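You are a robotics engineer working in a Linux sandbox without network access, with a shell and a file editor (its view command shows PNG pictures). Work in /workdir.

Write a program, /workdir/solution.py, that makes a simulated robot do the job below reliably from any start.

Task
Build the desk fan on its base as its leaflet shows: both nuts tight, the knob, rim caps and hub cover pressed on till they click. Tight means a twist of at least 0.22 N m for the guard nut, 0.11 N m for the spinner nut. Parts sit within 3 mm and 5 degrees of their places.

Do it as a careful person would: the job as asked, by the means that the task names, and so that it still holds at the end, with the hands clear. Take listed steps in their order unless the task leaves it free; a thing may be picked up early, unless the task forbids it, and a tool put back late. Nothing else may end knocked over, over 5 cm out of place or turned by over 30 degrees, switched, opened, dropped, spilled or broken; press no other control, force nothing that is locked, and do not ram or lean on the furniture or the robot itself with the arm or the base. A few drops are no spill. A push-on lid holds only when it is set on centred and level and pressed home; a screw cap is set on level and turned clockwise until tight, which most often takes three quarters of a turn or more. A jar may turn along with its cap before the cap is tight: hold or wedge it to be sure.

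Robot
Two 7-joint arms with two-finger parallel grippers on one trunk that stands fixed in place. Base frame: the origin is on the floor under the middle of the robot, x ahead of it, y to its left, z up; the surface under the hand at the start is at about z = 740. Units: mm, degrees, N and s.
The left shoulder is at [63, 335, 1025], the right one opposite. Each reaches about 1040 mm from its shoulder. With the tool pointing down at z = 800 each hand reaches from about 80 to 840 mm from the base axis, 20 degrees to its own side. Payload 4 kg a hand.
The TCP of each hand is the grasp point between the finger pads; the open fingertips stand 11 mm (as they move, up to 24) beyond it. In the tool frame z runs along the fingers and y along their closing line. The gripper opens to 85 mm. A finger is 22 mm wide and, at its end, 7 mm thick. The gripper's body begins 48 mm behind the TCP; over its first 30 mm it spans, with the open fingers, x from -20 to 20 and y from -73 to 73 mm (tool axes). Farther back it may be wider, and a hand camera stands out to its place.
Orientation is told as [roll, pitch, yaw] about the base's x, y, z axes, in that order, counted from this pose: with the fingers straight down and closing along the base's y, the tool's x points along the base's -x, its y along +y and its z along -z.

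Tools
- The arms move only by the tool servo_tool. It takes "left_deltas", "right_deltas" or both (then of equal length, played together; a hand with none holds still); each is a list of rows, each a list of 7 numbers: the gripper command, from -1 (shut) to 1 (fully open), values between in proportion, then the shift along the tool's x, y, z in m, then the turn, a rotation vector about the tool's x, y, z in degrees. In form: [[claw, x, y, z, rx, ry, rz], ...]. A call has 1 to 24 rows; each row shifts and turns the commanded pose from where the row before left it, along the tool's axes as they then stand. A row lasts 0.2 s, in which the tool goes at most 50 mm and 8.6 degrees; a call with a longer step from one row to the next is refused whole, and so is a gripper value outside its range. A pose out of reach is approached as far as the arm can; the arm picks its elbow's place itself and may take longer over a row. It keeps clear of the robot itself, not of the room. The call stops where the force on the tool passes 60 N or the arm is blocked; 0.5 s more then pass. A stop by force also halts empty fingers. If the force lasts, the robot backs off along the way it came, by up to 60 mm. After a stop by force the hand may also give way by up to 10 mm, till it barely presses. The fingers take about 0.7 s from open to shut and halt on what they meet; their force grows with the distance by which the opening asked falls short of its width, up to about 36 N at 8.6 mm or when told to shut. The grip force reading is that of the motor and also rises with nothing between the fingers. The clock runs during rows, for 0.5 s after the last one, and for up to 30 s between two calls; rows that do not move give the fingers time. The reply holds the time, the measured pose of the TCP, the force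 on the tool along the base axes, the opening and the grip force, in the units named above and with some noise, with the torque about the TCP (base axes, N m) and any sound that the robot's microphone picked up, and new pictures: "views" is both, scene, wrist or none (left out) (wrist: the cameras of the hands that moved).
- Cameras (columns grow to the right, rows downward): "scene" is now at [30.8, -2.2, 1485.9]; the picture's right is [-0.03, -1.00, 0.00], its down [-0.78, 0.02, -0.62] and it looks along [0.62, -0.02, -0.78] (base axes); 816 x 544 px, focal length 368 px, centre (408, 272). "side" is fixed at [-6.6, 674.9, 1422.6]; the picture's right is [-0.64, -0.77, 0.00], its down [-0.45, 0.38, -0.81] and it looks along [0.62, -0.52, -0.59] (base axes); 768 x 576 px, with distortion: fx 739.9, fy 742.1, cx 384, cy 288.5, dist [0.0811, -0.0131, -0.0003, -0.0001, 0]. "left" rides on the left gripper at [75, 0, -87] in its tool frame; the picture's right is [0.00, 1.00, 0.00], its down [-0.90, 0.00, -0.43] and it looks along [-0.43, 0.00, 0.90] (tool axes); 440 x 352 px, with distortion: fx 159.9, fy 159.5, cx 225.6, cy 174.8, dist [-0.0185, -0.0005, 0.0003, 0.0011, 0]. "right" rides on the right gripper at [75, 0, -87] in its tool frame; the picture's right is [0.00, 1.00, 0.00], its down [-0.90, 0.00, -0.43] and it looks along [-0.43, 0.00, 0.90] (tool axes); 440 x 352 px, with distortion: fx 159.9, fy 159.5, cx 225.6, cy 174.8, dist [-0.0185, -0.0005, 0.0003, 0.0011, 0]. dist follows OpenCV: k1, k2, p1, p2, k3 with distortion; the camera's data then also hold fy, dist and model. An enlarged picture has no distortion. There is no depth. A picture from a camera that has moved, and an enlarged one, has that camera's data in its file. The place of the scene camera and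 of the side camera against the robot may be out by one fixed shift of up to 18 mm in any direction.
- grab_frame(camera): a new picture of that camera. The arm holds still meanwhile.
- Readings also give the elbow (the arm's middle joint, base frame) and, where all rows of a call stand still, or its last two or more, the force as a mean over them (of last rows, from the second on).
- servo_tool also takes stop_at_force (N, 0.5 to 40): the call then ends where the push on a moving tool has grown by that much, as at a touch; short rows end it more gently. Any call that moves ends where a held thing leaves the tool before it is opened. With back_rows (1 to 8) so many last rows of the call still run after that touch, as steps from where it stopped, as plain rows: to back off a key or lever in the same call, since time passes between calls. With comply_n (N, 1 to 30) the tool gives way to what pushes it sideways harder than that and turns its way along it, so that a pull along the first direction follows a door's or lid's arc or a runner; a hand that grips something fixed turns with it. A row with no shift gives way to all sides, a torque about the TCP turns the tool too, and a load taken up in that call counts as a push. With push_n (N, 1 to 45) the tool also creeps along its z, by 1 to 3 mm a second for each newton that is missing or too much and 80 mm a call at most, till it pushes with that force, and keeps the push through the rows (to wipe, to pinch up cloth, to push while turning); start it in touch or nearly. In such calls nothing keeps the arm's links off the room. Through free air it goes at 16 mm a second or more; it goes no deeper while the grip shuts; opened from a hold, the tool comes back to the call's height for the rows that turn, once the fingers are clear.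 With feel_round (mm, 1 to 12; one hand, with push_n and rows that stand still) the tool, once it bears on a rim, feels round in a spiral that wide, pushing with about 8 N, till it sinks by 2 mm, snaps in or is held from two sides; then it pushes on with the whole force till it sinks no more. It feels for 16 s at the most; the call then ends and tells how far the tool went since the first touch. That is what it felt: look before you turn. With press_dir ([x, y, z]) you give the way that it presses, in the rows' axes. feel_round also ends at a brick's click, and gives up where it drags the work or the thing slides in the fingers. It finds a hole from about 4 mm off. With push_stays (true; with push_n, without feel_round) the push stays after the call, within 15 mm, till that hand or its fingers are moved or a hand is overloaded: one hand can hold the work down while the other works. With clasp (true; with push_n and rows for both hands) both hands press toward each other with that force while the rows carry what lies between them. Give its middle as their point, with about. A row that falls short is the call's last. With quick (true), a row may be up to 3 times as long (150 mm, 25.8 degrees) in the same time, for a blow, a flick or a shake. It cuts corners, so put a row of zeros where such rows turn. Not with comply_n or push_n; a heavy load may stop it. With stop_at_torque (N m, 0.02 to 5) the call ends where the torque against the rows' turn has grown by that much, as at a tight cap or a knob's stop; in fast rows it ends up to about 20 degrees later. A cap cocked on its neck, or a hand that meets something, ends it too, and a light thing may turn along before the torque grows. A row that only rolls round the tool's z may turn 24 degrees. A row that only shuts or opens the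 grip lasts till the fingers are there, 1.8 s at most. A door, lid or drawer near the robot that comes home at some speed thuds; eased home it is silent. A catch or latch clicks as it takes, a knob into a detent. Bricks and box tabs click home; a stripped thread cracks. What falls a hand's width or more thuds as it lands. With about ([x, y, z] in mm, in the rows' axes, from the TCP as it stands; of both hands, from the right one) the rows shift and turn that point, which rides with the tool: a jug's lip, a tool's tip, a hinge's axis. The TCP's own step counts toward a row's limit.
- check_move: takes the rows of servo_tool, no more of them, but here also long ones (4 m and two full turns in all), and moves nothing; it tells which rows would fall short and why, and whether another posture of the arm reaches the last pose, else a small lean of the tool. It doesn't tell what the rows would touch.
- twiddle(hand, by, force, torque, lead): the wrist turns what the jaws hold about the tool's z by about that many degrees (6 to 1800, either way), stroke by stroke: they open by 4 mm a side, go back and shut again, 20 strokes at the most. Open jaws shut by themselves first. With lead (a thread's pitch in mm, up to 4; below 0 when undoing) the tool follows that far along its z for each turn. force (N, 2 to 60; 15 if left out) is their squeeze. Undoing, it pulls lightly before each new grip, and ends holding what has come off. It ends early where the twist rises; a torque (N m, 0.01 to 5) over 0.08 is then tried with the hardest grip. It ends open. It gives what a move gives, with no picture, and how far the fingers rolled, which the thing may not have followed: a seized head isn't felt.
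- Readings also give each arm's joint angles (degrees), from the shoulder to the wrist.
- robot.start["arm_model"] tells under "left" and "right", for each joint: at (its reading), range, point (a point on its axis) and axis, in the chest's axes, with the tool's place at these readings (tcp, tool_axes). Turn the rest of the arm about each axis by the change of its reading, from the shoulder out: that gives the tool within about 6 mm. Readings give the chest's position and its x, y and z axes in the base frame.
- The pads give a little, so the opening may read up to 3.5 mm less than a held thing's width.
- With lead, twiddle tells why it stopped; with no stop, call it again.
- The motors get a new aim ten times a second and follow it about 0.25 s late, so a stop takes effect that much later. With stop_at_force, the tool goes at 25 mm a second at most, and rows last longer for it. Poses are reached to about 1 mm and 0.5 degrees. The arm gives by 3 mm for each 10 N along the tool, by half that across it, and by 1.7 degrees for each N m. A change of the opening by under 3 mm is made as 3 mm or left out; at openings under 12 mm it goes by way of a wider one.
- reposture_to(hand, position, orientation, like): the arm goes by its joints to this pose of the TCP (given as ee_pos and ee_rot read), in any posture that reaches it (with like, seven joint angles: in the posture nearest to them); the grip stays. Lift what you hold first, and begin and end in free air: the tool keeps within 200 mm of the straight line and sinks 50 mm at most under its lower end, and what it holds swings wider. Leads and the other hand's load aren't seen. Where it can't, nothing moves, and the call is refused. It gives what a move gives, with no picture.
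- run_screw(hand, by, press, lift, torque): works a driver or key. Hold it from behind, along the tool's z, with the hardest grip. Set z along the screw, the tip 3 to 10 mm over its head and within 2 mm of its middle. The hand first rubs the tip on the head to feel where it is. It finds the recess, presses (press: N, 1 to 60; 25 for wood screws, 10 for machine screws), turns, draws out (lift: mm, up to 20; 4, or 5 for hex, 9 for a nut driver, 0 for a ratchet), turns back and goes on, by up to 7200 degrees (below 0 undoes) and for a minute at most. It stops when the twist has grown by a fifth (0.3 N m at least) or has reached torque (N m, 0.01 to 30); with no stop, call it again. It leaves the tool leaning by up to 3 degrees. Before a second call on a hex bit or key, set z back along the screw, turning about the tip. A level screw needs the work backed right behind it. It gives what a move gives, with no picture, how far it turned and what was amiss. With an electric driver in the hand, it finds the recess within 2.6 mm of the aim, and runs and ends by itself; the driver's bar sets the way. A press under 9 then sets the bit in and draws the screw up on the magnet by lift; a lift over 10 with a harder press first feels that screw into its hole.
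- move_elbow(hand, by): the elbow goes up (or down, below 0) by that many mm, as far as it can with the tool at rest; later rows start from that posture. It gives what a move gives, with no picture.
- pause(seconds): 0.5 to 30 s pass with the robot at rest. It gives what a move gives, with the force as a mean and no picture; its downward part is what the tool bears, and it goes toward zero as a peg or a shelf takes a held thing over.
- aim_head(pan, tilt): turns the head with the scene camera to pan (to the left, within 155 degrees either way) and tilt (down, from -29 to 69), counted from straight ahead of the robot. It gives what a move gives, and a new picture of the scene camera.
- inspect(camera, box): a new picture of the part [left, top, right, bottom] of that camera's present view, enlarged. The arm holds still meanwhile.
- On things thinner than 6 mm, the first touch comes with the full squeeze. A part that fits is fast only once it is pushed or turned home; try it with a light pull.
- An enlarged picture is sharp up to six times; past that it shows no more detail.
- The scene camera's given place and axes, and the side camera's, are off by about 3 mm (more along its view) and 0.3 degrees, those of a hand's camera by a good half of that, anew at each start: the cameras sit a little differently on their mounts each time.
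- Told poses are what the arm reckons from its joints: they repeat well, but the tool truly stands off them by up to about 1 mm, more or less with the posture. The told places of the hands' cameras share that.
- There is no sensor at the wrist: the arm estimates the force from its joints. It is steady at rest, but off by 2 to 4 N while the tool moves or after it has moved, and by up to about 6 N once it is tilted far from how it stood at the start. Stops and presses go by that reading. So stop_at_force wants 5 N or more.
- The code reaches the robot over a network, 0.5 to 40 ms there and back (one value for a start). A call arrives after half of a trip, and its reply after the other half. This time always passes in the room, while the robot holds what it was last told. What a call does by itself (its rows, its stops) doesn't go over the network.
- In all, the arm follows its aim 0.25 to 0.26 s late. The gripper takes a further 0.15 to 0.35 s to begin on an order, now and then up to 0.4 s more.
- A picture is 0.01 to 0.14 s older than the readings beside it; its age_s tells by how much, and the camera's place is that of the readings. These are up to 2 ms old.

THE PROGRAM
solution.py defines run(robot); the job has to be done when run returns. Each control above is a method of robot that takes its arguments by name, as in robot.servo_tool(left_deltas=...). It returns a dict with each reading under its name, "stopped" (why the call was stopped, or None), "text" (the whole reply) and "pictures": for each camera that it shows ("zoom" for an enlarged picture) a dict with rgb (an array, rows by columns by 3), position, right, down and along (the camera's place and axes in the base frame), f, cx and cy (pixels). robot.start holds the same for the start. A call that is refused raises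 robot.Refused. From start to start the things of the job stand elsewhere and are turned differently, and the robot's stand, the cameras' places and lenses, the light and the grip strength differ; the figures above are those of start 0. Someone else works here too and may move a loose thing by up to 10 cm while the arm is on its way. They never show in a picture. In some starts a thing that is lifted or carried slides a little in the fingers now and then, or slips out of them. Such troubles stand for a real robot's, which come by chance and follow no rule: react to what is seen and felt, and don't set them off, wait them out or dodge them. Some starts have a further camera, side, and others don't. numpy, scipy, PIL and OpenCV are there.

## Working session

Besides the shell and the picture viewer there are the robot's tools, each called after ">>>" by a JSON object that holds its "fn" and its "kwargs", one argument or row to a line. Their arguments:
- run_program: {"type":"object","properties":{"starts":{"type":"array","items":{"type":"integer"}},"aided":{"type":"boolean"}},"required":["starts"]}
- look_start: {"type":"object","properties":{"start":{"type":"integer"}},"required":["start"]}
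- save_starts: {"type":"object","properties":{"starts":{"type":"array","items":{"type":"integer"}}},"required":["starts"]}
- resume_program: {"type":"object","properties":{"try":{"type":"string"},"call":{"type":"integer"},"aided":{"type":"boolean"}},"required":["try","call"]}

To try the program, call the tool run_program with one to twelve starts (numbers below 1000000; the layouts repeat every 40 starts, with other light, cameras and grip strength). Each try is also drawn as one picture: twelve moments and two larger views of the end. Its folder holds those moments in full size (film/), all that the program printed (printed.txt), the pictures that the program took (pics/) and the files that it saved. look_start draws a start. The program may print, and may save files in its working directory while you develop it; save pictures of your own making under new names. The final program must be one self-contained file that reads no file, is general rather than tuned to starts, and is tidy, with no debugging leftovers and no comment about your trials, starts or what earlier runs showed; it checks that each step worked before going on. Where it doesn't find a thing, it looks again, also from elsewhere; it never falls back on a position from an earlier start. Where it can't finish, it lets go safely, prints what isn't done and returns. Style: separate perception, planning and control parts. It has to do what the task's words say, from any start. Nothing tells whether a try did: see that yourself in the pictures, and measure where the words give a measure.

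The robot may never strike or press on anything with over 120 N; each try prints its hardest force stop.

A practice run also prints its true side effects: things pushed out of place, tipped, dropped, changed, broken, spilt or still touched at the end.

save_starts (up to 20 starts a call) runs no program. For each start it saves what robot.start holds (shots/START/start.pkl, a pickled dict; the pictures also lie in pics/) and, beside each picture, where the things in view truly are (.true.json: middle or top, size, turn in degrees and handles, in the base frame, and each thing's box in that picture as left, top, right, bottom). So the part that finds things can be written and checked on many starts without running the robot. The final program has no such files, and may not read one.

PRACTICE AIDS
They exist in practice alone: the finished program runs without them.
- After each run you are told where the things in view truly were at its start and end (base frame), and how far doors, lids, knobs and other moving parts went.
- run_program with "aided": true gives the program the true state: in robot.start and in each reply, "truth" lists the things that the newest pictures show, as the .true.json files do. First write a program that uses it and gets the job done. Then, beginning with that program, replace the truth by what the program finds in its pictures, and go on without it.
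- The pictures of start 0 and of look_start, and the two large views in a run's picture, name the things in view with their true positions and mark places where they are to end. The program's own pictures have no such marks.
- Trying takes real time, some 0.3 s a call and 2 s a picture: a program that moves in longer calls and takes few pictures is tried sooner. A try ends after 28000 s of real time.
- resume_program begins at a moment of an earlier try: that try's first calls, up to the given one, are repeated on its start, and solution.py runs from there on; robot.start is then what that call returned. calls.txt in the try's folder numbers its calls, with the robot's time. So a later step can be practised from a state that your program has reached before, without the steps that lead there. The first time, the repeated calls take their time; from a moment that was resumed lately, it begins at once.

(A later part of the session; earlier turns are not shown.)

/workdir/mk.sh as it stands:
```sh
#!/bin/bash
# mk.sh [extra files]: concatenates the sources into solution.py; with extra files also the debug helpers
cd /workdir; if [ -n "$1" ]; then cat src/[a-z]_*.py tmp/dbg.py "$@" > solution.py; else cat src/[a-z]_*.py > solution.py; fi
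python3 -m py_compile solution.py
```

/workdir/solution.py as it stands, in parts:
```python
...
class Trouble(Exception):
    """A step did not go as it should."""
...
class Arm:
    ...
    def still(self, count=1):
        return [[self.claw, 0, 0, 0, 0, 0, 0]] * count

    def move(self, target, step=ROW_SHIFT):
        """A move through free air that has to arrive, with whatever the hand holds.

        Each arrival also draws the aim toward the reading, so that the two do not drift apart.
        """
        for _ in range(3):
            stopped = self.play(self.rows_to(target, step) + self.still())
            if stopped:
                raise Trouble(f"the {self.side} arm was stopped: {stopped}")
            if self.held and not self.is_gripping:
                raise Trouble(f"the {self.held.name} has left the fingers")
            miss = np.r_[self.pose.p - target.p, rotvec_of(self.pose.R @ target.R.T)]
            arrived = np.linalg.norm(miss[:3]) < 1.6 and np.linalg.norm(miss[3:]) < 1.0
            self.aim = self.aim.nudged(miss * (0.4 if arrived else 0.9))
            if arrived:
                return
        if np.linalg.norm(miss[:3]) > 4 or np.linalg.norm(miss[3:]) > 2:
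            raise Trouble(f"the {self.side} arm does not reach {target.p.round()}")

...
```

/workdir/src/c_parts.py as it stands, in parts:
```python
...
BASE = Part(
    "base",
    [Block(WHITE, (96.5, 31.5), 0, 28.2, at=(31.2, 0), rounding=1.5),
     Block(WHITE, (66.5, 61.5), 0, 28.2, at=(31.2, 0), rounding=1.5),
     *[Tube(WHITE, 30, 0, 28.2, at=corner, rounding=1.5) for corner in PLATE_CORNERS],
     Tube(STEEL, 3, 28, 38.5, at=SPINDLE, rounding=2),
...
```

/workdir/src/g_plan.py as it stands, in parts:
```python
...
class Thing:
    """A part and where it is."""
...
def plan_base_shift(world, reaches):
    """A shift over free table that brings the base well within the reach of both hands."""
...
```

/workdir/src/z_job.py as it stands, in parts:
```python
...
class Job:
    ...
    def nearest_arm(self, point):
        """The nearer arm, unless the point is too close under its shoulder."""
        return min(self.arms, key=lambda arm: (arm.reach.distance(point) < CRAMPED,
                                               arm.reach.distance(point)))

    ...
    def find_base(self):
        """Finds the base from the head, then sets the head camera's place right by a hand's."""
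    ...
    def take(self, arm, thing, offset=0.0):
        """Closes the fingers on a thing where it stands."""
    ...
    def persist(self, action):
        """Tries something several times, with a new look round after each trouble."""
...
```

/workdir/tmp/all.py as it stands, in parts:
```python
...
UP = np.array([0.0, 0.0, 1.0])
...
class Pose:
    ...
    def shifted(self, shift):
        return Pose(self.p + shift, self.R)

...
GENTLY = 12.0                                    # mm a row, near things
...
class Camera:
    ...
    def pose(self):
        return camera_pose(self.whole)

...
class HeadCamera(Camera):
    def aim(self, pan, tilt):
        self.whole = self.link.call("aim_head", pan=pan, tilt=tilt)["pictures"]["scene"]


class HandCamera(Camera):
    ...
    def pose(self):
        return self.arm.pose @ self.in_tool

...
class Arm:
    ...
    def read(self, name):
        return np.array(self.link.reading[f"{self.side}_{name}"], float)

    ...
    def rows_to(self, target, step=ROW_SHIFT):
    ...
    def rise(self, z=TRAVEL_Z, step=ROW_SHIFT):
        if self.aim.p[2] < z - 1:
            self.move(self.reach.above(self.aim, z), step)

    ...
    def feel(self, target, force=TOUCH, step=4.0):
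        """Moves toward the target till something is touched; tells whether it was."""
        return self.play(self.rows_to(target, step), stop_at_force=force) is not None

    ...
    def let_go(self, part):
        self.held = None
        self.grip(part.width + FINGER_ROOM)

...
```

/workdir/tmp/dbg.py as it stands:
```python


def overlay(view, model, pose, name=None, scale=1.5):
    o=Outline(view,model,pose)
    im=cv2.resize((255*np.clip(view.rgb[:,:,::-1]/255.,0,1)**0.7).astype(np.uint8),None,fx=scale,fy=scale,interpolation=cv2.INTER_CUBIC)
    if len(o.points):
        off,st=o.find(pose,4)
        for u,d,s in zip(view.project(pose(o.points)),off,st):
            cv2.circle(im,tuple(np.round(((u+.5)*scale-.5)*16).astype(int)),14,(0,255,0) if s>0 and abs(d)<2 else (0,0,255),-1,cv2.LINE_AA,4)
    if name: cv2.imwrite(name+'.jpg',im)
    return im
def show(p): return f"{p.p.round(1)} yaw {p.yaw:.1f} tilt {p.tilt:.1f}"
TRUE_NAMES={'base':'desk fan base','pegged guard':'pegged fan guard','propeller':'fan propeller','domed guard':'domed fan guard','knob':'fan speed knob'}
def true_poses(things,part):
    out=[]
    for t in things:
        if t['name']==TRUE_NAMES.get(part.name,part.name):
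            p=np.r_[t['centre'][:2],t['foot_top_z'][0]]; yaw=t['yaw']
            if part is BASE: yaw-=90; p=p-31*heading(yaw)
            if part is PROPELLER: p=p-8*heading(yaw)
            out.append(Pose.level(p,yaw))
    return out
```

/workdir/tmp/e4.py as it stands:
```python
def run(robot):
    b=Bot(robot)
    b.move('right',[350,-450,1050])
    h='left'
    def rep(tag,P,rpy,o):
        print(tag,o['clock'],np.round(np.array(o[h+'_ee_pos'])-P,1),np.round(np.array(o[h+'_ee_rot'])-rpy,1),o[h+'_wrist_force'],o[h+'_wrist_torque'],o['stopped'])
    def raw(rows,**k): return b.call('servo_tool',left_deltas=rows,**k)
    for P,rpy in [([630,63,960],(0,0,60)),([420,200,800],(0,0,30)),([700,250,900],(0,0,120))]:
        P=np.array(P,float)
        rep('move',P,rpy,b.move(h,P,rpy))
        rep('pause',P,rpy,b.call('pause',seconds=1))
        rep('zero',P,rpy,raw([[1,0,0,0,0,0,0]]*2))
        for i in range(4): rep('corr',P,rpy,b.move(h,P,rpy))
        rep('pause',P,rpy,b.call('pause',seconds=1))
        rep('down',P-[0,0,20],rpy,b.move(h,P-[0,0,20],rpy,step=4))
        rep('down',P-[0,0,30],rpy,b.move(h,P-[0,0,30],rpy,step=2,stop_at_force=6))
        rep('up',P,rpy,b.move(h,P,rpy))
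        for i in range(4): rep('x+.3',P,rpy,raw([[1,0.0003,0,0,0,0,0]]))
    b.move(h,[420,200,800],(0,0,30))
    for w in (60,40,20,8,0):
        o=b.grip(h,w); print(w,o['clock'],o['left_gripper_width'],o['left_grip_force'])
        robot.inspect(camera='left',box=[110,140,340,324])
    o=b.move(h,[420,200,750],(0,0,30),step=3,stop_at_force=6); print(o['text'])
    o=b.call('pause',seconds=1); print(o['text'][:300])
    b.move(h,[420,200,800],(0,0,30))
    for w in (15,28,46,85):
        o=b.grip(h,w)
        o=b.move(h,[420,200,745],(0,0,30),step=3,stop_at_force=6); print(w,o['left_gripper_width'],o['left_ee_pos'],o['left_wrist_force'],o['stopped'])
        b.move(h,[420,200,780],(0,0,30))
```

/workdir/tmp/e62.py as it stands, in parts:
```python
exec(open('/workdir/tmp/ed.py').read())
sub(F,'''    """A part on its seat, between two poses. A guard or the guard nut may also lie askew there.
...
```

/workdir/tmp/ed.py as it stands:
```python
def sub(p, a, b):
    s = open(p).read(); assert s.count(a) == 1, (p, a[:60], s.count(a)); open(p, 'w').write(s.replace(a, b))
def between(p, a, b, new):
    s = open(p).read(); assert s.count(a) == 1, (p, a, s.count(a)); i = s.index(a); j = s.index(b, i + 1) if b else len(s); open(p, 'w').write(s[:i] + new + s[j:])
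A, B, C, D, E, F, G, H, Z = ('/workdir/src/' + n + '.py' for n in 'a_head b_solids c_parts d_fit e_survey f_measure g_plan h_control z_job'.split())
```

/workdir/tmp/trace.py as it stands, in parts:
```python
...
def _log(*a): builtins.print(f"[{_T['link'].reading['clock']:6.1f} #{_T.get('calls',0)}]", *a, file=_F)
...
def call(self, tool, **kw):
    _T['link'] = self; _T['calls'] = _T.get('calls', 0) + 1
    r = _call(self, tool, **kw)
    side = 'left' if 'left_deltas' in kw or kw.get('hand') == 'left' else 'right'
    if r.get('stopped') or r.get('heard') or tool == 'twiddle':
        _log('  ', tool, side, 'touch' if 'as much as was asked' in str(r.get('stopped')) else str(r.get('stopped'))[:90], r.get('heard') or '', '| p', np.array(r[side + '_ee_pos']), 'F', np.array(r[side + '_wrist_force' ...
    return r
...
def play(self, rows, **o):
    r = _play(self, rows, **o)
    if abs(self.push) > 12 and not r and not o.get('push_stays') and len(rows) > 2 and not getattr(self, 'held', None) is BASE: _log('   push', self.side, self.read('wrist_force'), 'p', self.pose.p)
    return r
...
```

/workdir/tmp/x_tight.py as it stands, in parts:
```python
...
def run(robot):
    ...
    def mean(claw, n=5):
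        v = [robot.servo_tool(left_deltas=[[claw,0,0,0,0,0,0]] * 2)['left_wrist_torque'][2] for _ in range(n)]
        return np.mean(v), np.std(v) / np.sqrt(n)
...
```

```bash
cd /workdir && cat > tmp/carry.py <<'E'

def run(robot):
    job = Job(robot); job.persist(lambda again: job.find_base())
    world = job.world
    shift = plan_base_shift(world, [arm.reach for arm in job.arms])
    arm, base = job.nearest_arm(world.fan.p), Thing(BASE, world.fan)
    goal = world.fan.p + shift
    job.take(arm, base)
    def rep(tag):
        r = job.link.call('inspect', camera=arm.side, box=[0, 0, 440, 352])
        t = [u for u in r.get('truth') or [] if 'base' in u['name']]
        _log(tag, 'miss', arm.pose.p - arm.aim.p, 'F', arm.read('wrist_force'), 'T', arm.read('wrist_torque').round(2).tolist(), 'w', arm.opening, 'g', arm.read('grip_force'), t and (np.array(t[0]['centre']) - arm.pose.p, t[0].get('tilt'), t[0].get('turn')))
    rep('gripped')
    arm.play(arm.rows_to(arm.aim.shifted(UP * 9), 3)); rep('lifted')
    rows = arm.rows_to(arm.aim.shifted(goal - base.pose.p), 10)
    for i in range(0, len(rows), 4):
        s = arm.play(rows[i:i + 4]); rep(f'row {i + 4} {s}')
        if s: break
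    arm.feel(arm.aim.shifted(-UP * 10), step=2); rep('down')
    arm.let_go(BASE); arm.rise(step=GENTLY); rep('end')
E
./mk.sh tmp/trace.py tmp/carry.py
```

```text
(no output)
```

>>> {"fn": "run_program", "kwargs": {
  "starts": [370,92,325,330],
  "aided": true
}}

```text
start 370: the program ran to its end; ended at 49 s after 39 calls; force stops 0; side effects: none; picture: runs/074_start370/film.png
truly, at the start (base frame, mm): desk fan base middle [602.0, 39.0, 818.0], turned -90.0 degrees; pegged fan guard middle [621.0, 230.0, 770.0], turned -91.0 degrees; fan propeller middle [553.0, -158.0, 757.0], turned -94.0 degrees; domed fan guard middle [639.0, -314.0, 767.0], turned -94.0 degrees; guard nut middle [678.0, 369.0, 750.0], turned -91.0 degrees; spinner nut middle [608.0, 370.0, 751.0], turned -91.0 degrees; rim cap middle [490.0, 317.0, 751.0], turned -91.0 degrees; rim cap middle [489.0, 267.0, 751.0], turned -91.0 degrees; rim cap middle [489.0, 217.0, 751.0], turned -91.0 degrees; rim cap middle [488.0, 167.0, 751.0], turned -91.0 degrees; hub cover middle [501.0, -353.0, 752.0], turned -35.0 degrees; fan speed knob middle [535.0, 484.0, 748.0], turned 25.0 degrees; fan nuts tray middle [591.0, 270.0, 745.0], turned -91.0 degrees; fan blade tray middle [602.0, -239.0, 745.0], turned -94.0 degrees; teal t-shirt middle [864.0, 143.0, 788.0], its own corners (two of the hem, then the upper outer ends) [[770.0, 134.0, 749.0], [874.0, 162.0, 746.0], [783.0, 14.0, 756.0], [795.0, 202.0, 745.0]], the middle of its top edge [974.0, 110.0, 749.0], 12% lying open
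truly, at the end (base frame, mm): desk fan base middle [363.0, -4.0, 818.0], turned -90.0 degrees; pegged fan guard middle [621.0, 230.0, 770.0], turned -91.0 degrees; fan propeller middle [553.0, -158.0, 757.0], turned -94.0 degrees; domed fan guard middle [639.0, -314.0, 767.0], turned -94.0 degrees; guard nut middle [678.0, 369.0, 750.0], turned -91.0 degrees; spinner nut middle [608.0, 370.0, 751.0], turned -91.0 degrees; rim cap middle [490.0, 317.0, 751.0], turned -91.0 degrees; rim cap middle [489.0, 267.0, 751.0], turned -91.0 degrees; rim cap middle [489.0, 217.0, 751.0], turned -91.0 degrees; rim cap middle [488.0, 167.0, 751.0], turned -91.0 degrees; hub cover middle [501.0, -353.0, 752.0], turned -34.0 degrees; fan speed knob middle [535.0, 484.0, 748.0], turned 25.0 degrees; fan blade tray middle [602.0, -239.0, 745.0], turned -94.0 degrees; stock card middle [90.0, -617.0, 851.0], turned -176.0 degrees; fan nuts tray middle [591.0, 270.0, 745.0], turned -91.0 degrees

start 92: the program ran to its end; ended at 48 s after 35 calls; force stops 0; side effects: none; picture: runs/074_start92/film.png
truly, at the start (base frame, mm): desk fan base middle [574.0, 90.0, 818.0], turned -91.0 degrees; pegged fan guard middle [641.0, 285.0, 770.0], turned -90.0 degrees; fan propeller middle [554.0, -122.0, 757.0], turned -94.0 degrees; domed fan guard middle [643.0, -278.0, 767.0], turned -94.0 degrees; guard nut middle [696.0, 425.0, 750.0], turned -90.0 degrees; spinner nut middle [626.0, 425.0, 751.0], turned -90.0 degrees; rim cap middle [509.0, 370.0, 751.0], turned -90.0 degrees; rim cap middle [509.0, 320.0, 751.0], turned -90.0 degrees; rim cap middle [509.0, 270.0, 751.0], turned -90.0 degrees; rim cap middle [509.0, 220.0, 751.0], turned -90.0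 degrees; hub cover middle [515.0, -322.0, 752.0], turned -82.0 degrees; fan speed knob middle [458.0, 494.0, 748.0], turned -136.0 degrees; fan nuts tray middle [611.0, 325.0, 745.0], turned -90.0 degrees; fan blade tray middle [604.0, -203.0, 745.0], turned -94.0 degrees
truly, at the end (base frame, mm): desk fan base middle [387.0, 51.0, 818.0], turned -91.0 degrees; pegged fan guard middle [641.0, 285.0, 770.0], turned -90.0 degrees; fan propeller middle [554.0, -122.0, 757.0], turned -94.0 degrees; domed fan guard middle [643.0, -278.0, 767.0], turned -94.0 degrees; guard nut middle [696.0, 425.0, 750.0], turned -90.0 degrees; spinner nut middle [626.0, 425.0, 751.0], turned -90.0 degrees; rim cap middle [509.0, 370.0, 751.0], turned -90.0 degrees; rim cap middle [509.0, 320.0, 751.0], turned -90.0 degrees; rim cap middle [509.0, 270.0, 751.0], turned -90.0 degrees; rim cap middle [509.0, 220.0, 751.0], turned -90.0 degrees; hub cover middle [515.0, -322.0, 752.0], turned -82.0 degrees; fan speed knob middle [458.0, 494.0, 748.0], turned -136.0 degrees; fan blade tray middle [604.0, -203.0, 745.0], turned -94.0 degrees; stock card middle [90.0, -567.0, 851.0], turned -176.0 degrees; fan nuts tray middle [611.0, 325.0, 745.0], turned -90.0 degrees

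start 325: the program crashed; ended at 26 s after 13 calls; force stops 0; side effects: none; picture: runs/074_start325/film.png
truly, at the start (base frame, mm): desk fan base middle [679.0, 15.0, 818.0], turned 103.0 degrees; pegged fan guard middle [709.0, 267.0, 770.0], turned -87.0 degrees; fan propeller middle [654.0, -214.0, 757.0], turned -97.0 degrees; domed fan guard middle [734.0, -374.0, 767.0], turned -97.0 degrees; guard nut middle [757.0, 409.0, 750.0], turned -87.0 degrees; spinner nut middle [687.0, 406.0, 751.0], turned -87.0 degrees; rim cap middle [573.0, 345.0, 751.0], turned -87.0 degrees; rim cap middle [576.0, 295.0, 751.0], turned -87.0 degrees; rim cap middle [578.0, 245.0, 751.0], turned -87.0 degrees; rim cap middle [581.0, 195.0, 751.0], turned -87.0 degrees; hub cover middle [621.0, -348.0, 752.0], turned 175.0 degrees; fan speed knob middle [581.0, 431.0, 752.0], turned 43.0 degrees; fan nuts tray middle [677.0, 305.0, 745.0], turned -87.0 degrees
truly, at the end (base frame, mm): desk fan base middle [679.0, 15.0, 818.0], turned 103.0 degrees; pegged fan guard middle [709.0, 267.0, 770.0], turned -87.0 degrees; fan propeller middle [654.0, -214.0, 757.0], turned -97.0 degrees; domed fan guard middle [734.0, -374.0, 767.0], turned -97.0 degrees; guard nut middle [757.0, 409.0, 750.0], turned -87.0 degrees; spinner nut middle [687.0, 406.0, 751.0], turned -87.0 degrees; rim cap middle [573.0, 345.0, 751.0], turned -87.0 degrees; rim cap middle [576.0, 295.0, 751.0], turned -87.0 degrees; rim cap middle [578.0, 245.0, 751.0], turned -87.0 degrees; rim cap middle [581.0, 195.0, 751.0], turned -87.0 degrees; hub cover middle [621.0, -348.0, 752.0], turned 175.0 degrees; fan speed knob middle [581.0, 431.0, 752.0], turned 43.0 degrees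; fan nuts tray middle [677.0, 305.0, 745.0], turned -87.0 degrees; fan blade tray middle [700.0, -298.0, 745.0], turned -97.0 degrees; teal t-shirt middle [964.0, 143.0, 788.0], its own corners (two of the hem, then the upper outer ends) [[870.0, 134.0, 749.0], [974.0, 162.0, 746.0], [883.0, 14.0, 756.0], [895.0, 202.0, 745.0]], the middle of its top edge [1074.0, 110.0, 749.0], 12% lying open; laundry tub middle [972.0, 120.0, 782.0], turned -90.0 degrees
Traceback (most recent call last):
  File "solution.py", line 2559, in run
    job.take(arm, base)
    ~~~~~~~~^^^^^^^^^^^
  File "solution.py", line 2483, in g
    r = f(self, *a, **k)
  File "solution.py", line 2483, in g
    r = f(self, *a, **k)
  File "solution.py", line 2052, in take
    grip, part = self.line_up(arm, thing, offset), thing.part
                 ~~~~~~~~~~~~^^^^^^^^^^^^^^^^^^^^
  File "solution.py", line 2039, in line_up
    self.look_down(arm, thing, plan_grip(self.world, arm.reach, thing, offset), TRAVEL_Z)
    ~~~~~~~~~~~~~~^^^^^^^^^^^^^^^^^^^^^^^^^^^^^^^^^^^^^^^^^^^^^^^^^^^^^^^^^^^^^^^^^^^^^^^
  File "solution.py", line 2034, in look_down
    arm.travel(arm.reach.above(grip, height))
    ~~~~~~~~~~^^^^^^^^^^^^^^^^^^^^^^^^^^^^^^^
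  File "solution.py", line 1710, in travel
    self.move(target, GENTLY if target.p[2] < TRAVEL_Z - 1 else ROW_SHIFT)
    ~~~~~~~~~^^^^^^^^^^^^^^^^^^^^^^^^^^^^^^^^^^^^^^^^^^^^^^^^^^^^^^^^^^^^^
  File "solution.py", line 2503, in move
    try: _move(self, target, *a)
         ~~~~~^^^^^^^^^^^^^^^^^^
  File "solution.py", line 1692, in move
    raise Trouble(f"the {self.side} arm does not reach {target.p.round()}")
<run_path>.Trouble: the left arm does not reach [638.  13. 985.]

start 330: the program ran to its end; ended at 49 s after 39 calls; force stops 0; side effects: none; picture: runs/074_start330/film.png
truly, at the start (base frame, mm): desk fan base middle [602.0, 39.0, 818.0], turned -90.0 degrees; pegged fan guard middle [621.0, 230.0, 770.0], turned -91.0 degrees; fan propeller middle [553.0, -158.0, 757.0], turned -94.0 degrees; domed fan guard middle [639.0, -314.0, 767.0], turned -94.0 degrees; guard nut middle [678.0, 369.0, 750.0], turned -91.0 degrees; spinner nut middle [608.0, 370.0, 751.0], turned -91.0 degrees; rim cap middle [490.0, 317.0, 751.0], turned -91.0 degrees; rim cap middle [489.0, 267.0, 751.0], turned -91.0 degrees; rim cap middle [489.0, 217.0, 751.0], turned -91.0 degrees; rim cap middle [488.0, 167.0, 751.0], turned -91.0 degrees; hub cover middle [501.0, -353.0, 752.0], turned -35.0 degrees; fan speed knob middle [535.0, 484.0, 748.0], turned 25.0 degrees; fan nuts tray middle [591.0, 270.0, 745.0], turned -91.0 degrees; fan blade tray middle [602.0, -239.0, 745.0], turned -94.0 degrees
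truly, at the end (base frame, mm): desk fan base middle [361.0, -2.0, 818.0], turned -90.0 degrees; pegged fan guard middle [621.0, 230.0, 770.0], turned -91.0 degrees; fan propeller middle [553.0, -158.0, 757.0], turned -94.0 degrees; domed fan guard middle [639.0, -314.0, 767.0], turned -94.0 degrees; guard nut middle [678.0, 369.0, 750.0], turned -91.0 degrees; spinner nut middle [608.0, 370.0, 751.0], turned -91.0 degrees; rim cap middle [490.0, 317.0, 751.0], turned -91.0 degrees; rim cap middle [489.0, 267.0, 751.0], turned -91.0 degrees; rim cap middle [489.0, 217.0, 751.0], turned -91.0 degrees; rim cap middle [488.0, 167.0, 751.0], turned -91.0 degrees; hub cover middle [501.0, -353.0, 752.0], turned -35.0 degrees; fan speed knob middle [535.0, 484.0, 748.0], turned 25.0 degrees; fan blade tray middle [602.0, -239.0, 745.0], turned -94.0 degrees; stock card middle [90.0, -617.0, 851.0], turned -176.0 degrees; fan nuts tray middle [591.0, 270.0, 745.0], turned -91.0 degrees
```

```bash
cd /workdir && for s in 370 92 325 330; do echo == $s; grep " miss \|gripped \[" runs/074_start$s/trace.txt | cut -c1-210; done; cp bak/solution_073.py solution.py
```

```text
== 370
[  33.3 #17]    gripped [632.8  40.  868.7] [ 0.   0.1 90.2] w 28.1 wrist -50 grasp [  0.2   0.  128.7]
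[  33.3 #18] gripped miss [ 0.6  0.4 -0.4] F [ 1.8 -0.3  1.3] T [0.02, 0.49, 0.06] w 28.1 g 37.8 (array([-30.8,  -1. , -50.7]), 0, None)
[  34.7 #20] lifted miss [0.5 0.2 0.3] F [ 0.5  0.3 -9.8] T [0.01, -0.02, 0.09] w 28.1 g 38.3 (array([-30.7,  -0.8, -50.4]), 0, None)
[  36.1 #22] row 4 None miss [0.4 0.6 0. ] F [-1.3 -1.3 -8.9] T [0.3, -0.29, 0.07] w 28.1 g 38.1 (array([-30.3,  -1.4, -50.1]), 0, None)
[  37.4 #24] row 8 None miss [ 0.8  0.6 -0.3] F [ 0.4 -0.8 -8.5] T [0.23, -0.11, 0.13] w 28.1 g 37.9 (array([-30.5,  -1.5, -49.8]), 0, None)
[  38.8 #26] row 12 None miss [-0.   0.5  0.1] F [ 0.5  0.3 -9.9] T [0.07, -0.04, 0.12] w 28.1 g 37.8 (array([-30.3,  -1.6, -50.1]), 0, None)
[  40.1 #28] row 16 None miss [0.1 0.6 0.2] F [ 0.1  0.2 -9.6] T [0.19, -0.09, 0.16] w 28.1 g 37.9 (array([-30.1,  -0.9, -51.2]), 0, None)
[  41.5 #30] row 20 None miss [-0.1  0.5 -0.7] F [ -0.5  -1.  -10.3] T [0.2, -0.07, 0.12] w 28.1 g 37.6 (array([-30.6,  -0.9, -50.3]), 0, None)
[  42.9 #32] row 24 None miss [ 0.   0.2 -0.2] F [-0.3  0.1 -8.9] T [0.2, -0.11, 0.12] w 28.1 g 38.3 (array([-30.4,  -1.9, -50.8]), 0, None)
[  43.6 #34] row 28 None miss [ 0.7  1.4 -0.1] F [ -0.3   0.8 -10.3] T [0.0, -0.15, 0.07] w 28.1 g 37.7 (array([-30.5,  -1.3, -50.9]), 0, None)
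[  45.6 #36] down miss [0. 0. 0.] F [ 0.  -0.4 -6.8] T [0.09, 0.01, 0.25] w 28.1 g 38.1 (array([-31.3,  -1.3, -49.8]), 0, None)
[  49.5 #39] end miss [-0.7 -0.   0.2] F [ 0.2 -0.2 -0.3] T [0.13, 0.16, -0.1] w 38.5 g 0.0 (array([ -29.1,   -1.3, -167.4]), 0, None)
== 92
[  34.4 #17]    gripped [605.1  87.7 869.4] [-0.2  0.3 89.3] w 28.1 wrist -50 grasp [ -0.9   0.  129.4]
[  34.4 #18] gripped miss [ 1.8 -0.2  0.2] F [3.5 0.2 2.6] T [0.05, 0.21, 0.12] w 28.1 g 27.0 (array([-31.1,   2.3, -51.4]), 0, None)
[  35.6 #20] lifted miss [-0.6  0.2 -4. ] F [ 0.  -0.4 -9.4] T [0.08, -0.35, 0.19] w 28.1 g 26.9 (array([-30.7,   1.9, -51.2]), 0, None)
[  37.0 #22] row 4 None miss [ 0.5  0.3 -0.2] F [ 0.5  0.5 -8.9] T [-0.03, -0.14, 0.22] w 28.1 g 26.6 (array([-30.8,   1.9, -51. ]), 0, None)
[  38.5 #24] row 8 None miss [-0.5  0.4 -0.3] F [-0.4 -0.2 -9.7] T [0.22, -0.31, 0.26] w 28.1 g 26.9 (array([-30.6,   2. , -50.9]), 0, None)
[  39.9 #26] row 12 None miss [-0.1 -0.5  0. ] F [ 0.8  0.2 -9.2] T [0.07, 0.03, 0.15] w 28.1 g 27.0 (array([-31. ,   2.1, -51.2]), 0, None)
[  41.3 #28] row 16 None miss [ 0.4 -0.2 -0.6] F [ 0.   0.5 -8.6] T [-0.14, -0.21, 0.18] w 28.1 g 27.1 (array([-31.5,   2. , -50.6]), 0, None)
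[  42.5 #30] row 20 None miss [ 0.3 -0.3  0.2] F [ 0.3  0.2 -8.7] T [-0.02, -0.24, 0.16] w 28.1 g 27.0 (array([-31.1,   2.2, -51.4]), 0, None)
[  44.0 #32] down miss [-0.  -0.1  1.2] F [-0.9 -0.5 -7.4] T [0.03, -0.61, 0.07] w 28.1 g 26.8 (array([-30.8,   2. , -50.4]), 0, None)
[  48.0 #35] end miss [-0.1 -0.1  0.3] F [ 0.  -0.3 -0.8] T [0.06, 0.06, 0.12] w 38.5 g 0.2 (array([ -30.7,    2.1, -167.5]), 0, None)
== 325
== 330
[  33.4 #17]    gripped [633.   39.4 869.4] [ 0.  -0.3 90.2] w 28.0 wrist -56 grasp [  0.7  -0.  129.4]
[  33.4 #18] gripped miss [-0.8  0.1  0.3] F [-5.6 -0.6  2.5] T [0.26, -0.59, 0.0] w 28.0 g 41.9 (array([-31. ,  -0.4, -50.4]), 0, None)
[  34.5 #20] lifted miss [ 0.4  0.3 -2.6] F [-1.3 -0.8 -9.7] T [0.2, -0.33, -0.02] w 28.0 g 41.8 (array([-31.2,  -0.6, -50.5]), 0, None)
[  35.8 #22] row 4 None miss [-0.1  0.  -0.3] F [-1.  -1.3 -8. ] T [0.34, -0.3, -0.06] w 28.0 g 41.6 (array([-31. ,  -0.9, -50.8]), 0, None)
[  37.2 #24] row 8 None miss [0.1 0.2 0.3] F [-1.2 -2.2 -9.2] T [0.3, -0.39, -0.09] w 28.0 g 41.8 (array([-30.6,  -0.6, -50.4]), 0, None)
[  38.5 #26] row 12 None miss [ 0.7 -0.3 -0.2] F [-1.  -1.5 -8.2] T [0.14, -0.47, -0.06] w 28.0 g 41.9 (array([-31.5,  -0.6, -49.9]), 0, None)
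[  39.9 #28] row 16 None miss [ 0.7 -0.3 -0.1] F [-1.4 -1.  -9.4] T [0.24, -0.46, -0.02] w 28.0 g 41.7 (array([-30.8,  -1.2, -50. ]), 0, None)
[  41.2 #30] row 20 None miss [-0.2  0.6 -0.6] F [-1.1 -1.2 -8. ] T [0.19, -0.41, 0.08] w 28.0 g 41.9 (array([-31.1,  -0.6, -50.5]), 0, None)
[  42.6 #32] row 24 None miss [ 0.   0.5 -0.2] F [-0.2 -1.3 -8.8] T [0.25, -0.26, -0.1] w 28.0 g 41.9 (array([-30.7,  -1. , -49.9]), 0, None)
[  43.3 #34] row 28 None miss [ 0.1 -0.4 -0. ] F [ 0.1 -0.7 -9.1] T [0.13, -0.2, -0.02] w 28.0 g 41.5 (array([-31.2,  -0.5, -50.1]), 0, None)
[  44.9 #36] down miss [ 0.3 -0.1  1.1] F [-1.7 -2.5 -5.7] T [0.12, -0.41, 0.0] w 28.0 g 42.5 (array([-31.4,  -0.8, -50.2]), 0, None)
[  48.8 #39] end miss [ 0.1 -0.2  0.2] F [-1.6  0.  -1. ] T [0.09, -0.31, -0.08] w 38.5 g 0.1 (array([ -31.2,   -0.6, -167.3]), 0, None)
```

```bash
cd /workdir && sed -n 84,128p runs/071_start108/trace.txt | cut -c1-190; grep -l "pegged guard is not on its seat" runs/0[4-7]*/printed.txt
```

```text
[ 231.3 #137]    push right [-1.4 -3.3 21.6] p [325.9  65.8 808.2]
[ 233.9 #139] >>> Fitted the knob.
[ 233.9 #139]    STATE 139
[ 240.2 #142]    right_elbow right [ 399.4 -480.2 1090.6] [-2.  8. 26. 90. -4. 83.  5.]
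[ 240.2 #142] take left pegged guard 
[ 242.4 #144]    o027_locate_loose_pegged_guard [641.8 282.6 744. ] yaw -0.0 tilt 0.0 s 0.99 moved [-2.2 -5.4  0. ] err [ 0.8 -2.4  0. ] yaw -0.0 cpu 0.7
[ 246.2 #146]    o028_locate_loose_pegged_guard [666.3 263.9 745.1] yaw -0.3 tilt 0.4 s 0.95 moved [ 24.6 -18.7   1.1] err [ 1.3 -2.1  1.1] yaw -0.3 cpu 6.2
[ 256.8 #148]    lowered left touch False at [-0.2  1.1 -0.7] F [-1.6 -1.8  2.1] foot 
[ 257.9 #149]    gripped [666.4 344.4 790.1] [ -0.1   0.  180. ] w 4.4 wrist 10 grasp [-0.1 80.6 44.8]
[ 259.6 #150] put_on left pegged guard
[ 264.5 #153]    (move repeated) left [392.1   6.5 984.8] [ 0.8  0.3 -0.4] [ 25.  27. -29.  87.  14.  70. -47.]
[ 264.5 #154]    o029_locate_base [430.5  43.6 740.1] yaw 170.9 tilt 0.0 s 0.96 moved [ 1. -5.  0.] err [ 0.9 -2.6  0.1] yaw -0.1 cpu 0.1
[ 264.5 #155]    o030_locate_held_pegged_guard [382.3 -72.4 939.4] yaw -12.4 tilt 0.1 s 0.96 moved [ 2.   0.4 -0. ] err [ 1.3 -1.4  2.4] TRUETILT 1 yaw -4.4 cpu 0.1
[ 264.5 #155]       free [ 0.4 -0.3 -0.1] tilt 0.7 s 0.96
[ 274.4 #159]    servo_tool left touch  | p [437.7 123.3 887.9] F [-1.2  0.7  2.9] w 4.8
[ 275.6 #160]    lowered left touch False at [0.6 0.6 3.3] F [0.  3.  9.1] foot [431.4  43.8 100.9]
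[ 281.8 #163]    (move repeated) left [436.5 123.2 994. ] [ 0.3 -0.3 -1.3] [ 10.  22. -26.  92.  11.  68. -33.]
[ 283.0 #165]    o031_locate_base [429.9  43.8 740.1] yaw 171.0 tilt 0.0 s 0.90 moved [-0.6  0.2 -0. ] err [ 0.2 -2.4  0.1] yaw 0.0 cpu 0.1
[ 283.0 #165]    o032_locate_seated_pegged_guard [432.   43.1 843.4] yaw 173.3 tilt 4.8 s 0.96 moved [ 2.2 -0.7  3.2] err [-1.  -1.9  8.4] TRUETILT 5 yaw 0.3 cpu 0.2
[ 283.0 #165] >>> Trouble: the pegged guard is not on its seat.
[ 283.0 #165]    STATE 165
[ 283.0 #165] free_hands
[ 287.6 #168] survey
[ 288.6 #171]    o033_locate_base [431.1  46.4 740.1] yaw 170.8 tilt 0.0 s 0.94 moved [1.3 2.6 0. ] err [1.5 0.2 0.1] yaw -0.2 cpu 0.1
[ 288.6 #171]    loose [('pegged guard', [432.0, 43.0]), ('domed guard', [650.0, -280.0]), ('propeller', [558.0, -120.0]), ('hub cover', [496.0, -344.0]), ('guard nut', [698.0, 426.0]), ('sp
[ 288.6 #171]    true  [('pegged fa', [433.0, 45.0, 868.0], 5)]
[ 292.6 #173]    o034_locate_base [428.9  43.8 740.1] yaw 171.0 tilt 0.0 s 0.90 moved [-2.2 -2.6  0. ] err [-0.7 -2.3  0.1] yaw -0.0 cpu 0.1
[ 293.6 #175]    o035_locate_base [429.1  43.8 740.1] yaw 170.9 tilt 0.0 s 0.91 moved [ 0.1 -0.   0. ] err [-0.5 -2.4  0.1] yaw -0.1 cpu 0.1
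[ 293.6 #175]    o036_locate_seated_pegged_guard [430.9  43.  843.3] yaw 173.3 tilt 4.9 s 0.97 moved [ 1.8 -0.8  3.1] err [-2.1 -2.   8.3] TRUETILT 5 yaw 0.3 cpu 0.2
[ 293.6 #175] take left pegged guard 
[ 295.5 #177]    o037_locate_loose_pegged_guard [431.9  43.1 843.4] yaw 173.3 tilt 5.3 s 0.99 moved [1.  0.  0.1] err [-1.1 -1.9  8.4] TRUETILT 5 yaw 0.3 cpu 6.5
[ 303.6 #179]    o038_locate_loose_pegged_guard [432.2  43.  843.5] yaw 173.4 tilt 5.2 s 0.99 moved [ 0.3 -0.   0.1] err [-0.8 -2.   8.5] TRUETILT 5 yaw 0.4 cpu 6.1
[ 314.0 #181]    lowered left touch False at [ 1.  -0.2 -0.2] F [-0.2 -1.1  2.2] foot 
[ 315.3 #182]    gripped [444.3 123.1 888.9] [ -0.2   0.1 173.3] w 4.4 wrist 34 grasp [-2.8 81.1 45.1]
[ 317.0 #183] set_down left
[ 327.4 #187]    servo_tool left touch  | p [ 410.2 -117.9  786.4] F [-1.4  0.8  2.2] w 4.0
[ 327.4 #187]    lowered left touch True at [0.5 0.7 7.2] F [-1.4  0.8  2.2] foot [ 340.5 -159.2    1.1]
[ 330.1 #189]    set down as pegged guard [ 340. -160.  740.] [ -0.1   5.4 119.6] [ 35.  48. -30.  83.  28.  51. -12.]
[ 330.1 #189] take left pegged guard 
[ 333.2 #192]    o039_locate_loose_pegged_guard [ 342.8 -163.3  740. ] yaw 126.6 tilt 0.0 s 0.99 moved [ 2.8 -3.3  0. ] err [-0.2 -2.3  0. ] yaw -0.4 cpu 0.7
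[ 338.9 #195]    o040_locate_loose_pegged_guard [ 342.5 -163.7  740. ] yaw 126.8 tilt 0.0 s 0.98 moved [-0.3 -0.4  0. ] err [-0.5 -2.7  0. ] yaw -0.2 cpu 0.6
[ 343.8 #197]    lowered left touch False at [-0.4 -0.3 -0.1] F [-0.3 -1.6  4. ] foot 
[ 344.9 #198]    gripped [ 405.7 -116.4  785.5] [  0.1   0.2 127.1] w 4.8 wrist 18 grasp [-0.6 78.9 45.6]
[ 346.6 #199] put_on left pegged guard
[ 350.0 #202]    o041_locate_base [430.5  43.9 740.2] yaw 171.2 tilt 0.0 s 0.97 moved [1.5 0.2 0. ] err [ 0.9 -2.2  0.2] yaw 0.2 cpu 0.1
runs/064_start347/printed.txt
runs/071_start108/printed.txt
runs/073_start360/printed.txt
```

```bash
cd /workdir && cat > tmp/e63.py <<'E'
exec(open('/workdir/tmp/ed.py').read())
sub(H,'''        for _ in range(3):
            stopped = self.play(self.rows_to(target, step) + self.still())
            if stopped:
                raise Trouble(f"the {self.side} arm was stopped: {stopped}")
            if self.held and not self.is_gripping:
''','''        opening = self.opening
        for _ in range(3):
            stopped = self.play(self.rows_to(target, step) + self.still())
            if stopped:
                raise Trouble(f"the {self.side} arm was stopped: {stopped}")
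            if self.held and (self.opening < opening - 10 or not self.is_gripping):
''')
E
python3 tmp/e63.py && ./mk.sh && cp solution.py bak/solution_075.py && cp -r src bak/src_075 && diff bak/solution_073.py solution.py
```

```text
1679a1680
>         opening = self.opening
1684c1685
<             if self.held and not self.is_gripping:
---
>             if self.held and (self.opening < opening - 10 or not self.is_gripping):
```

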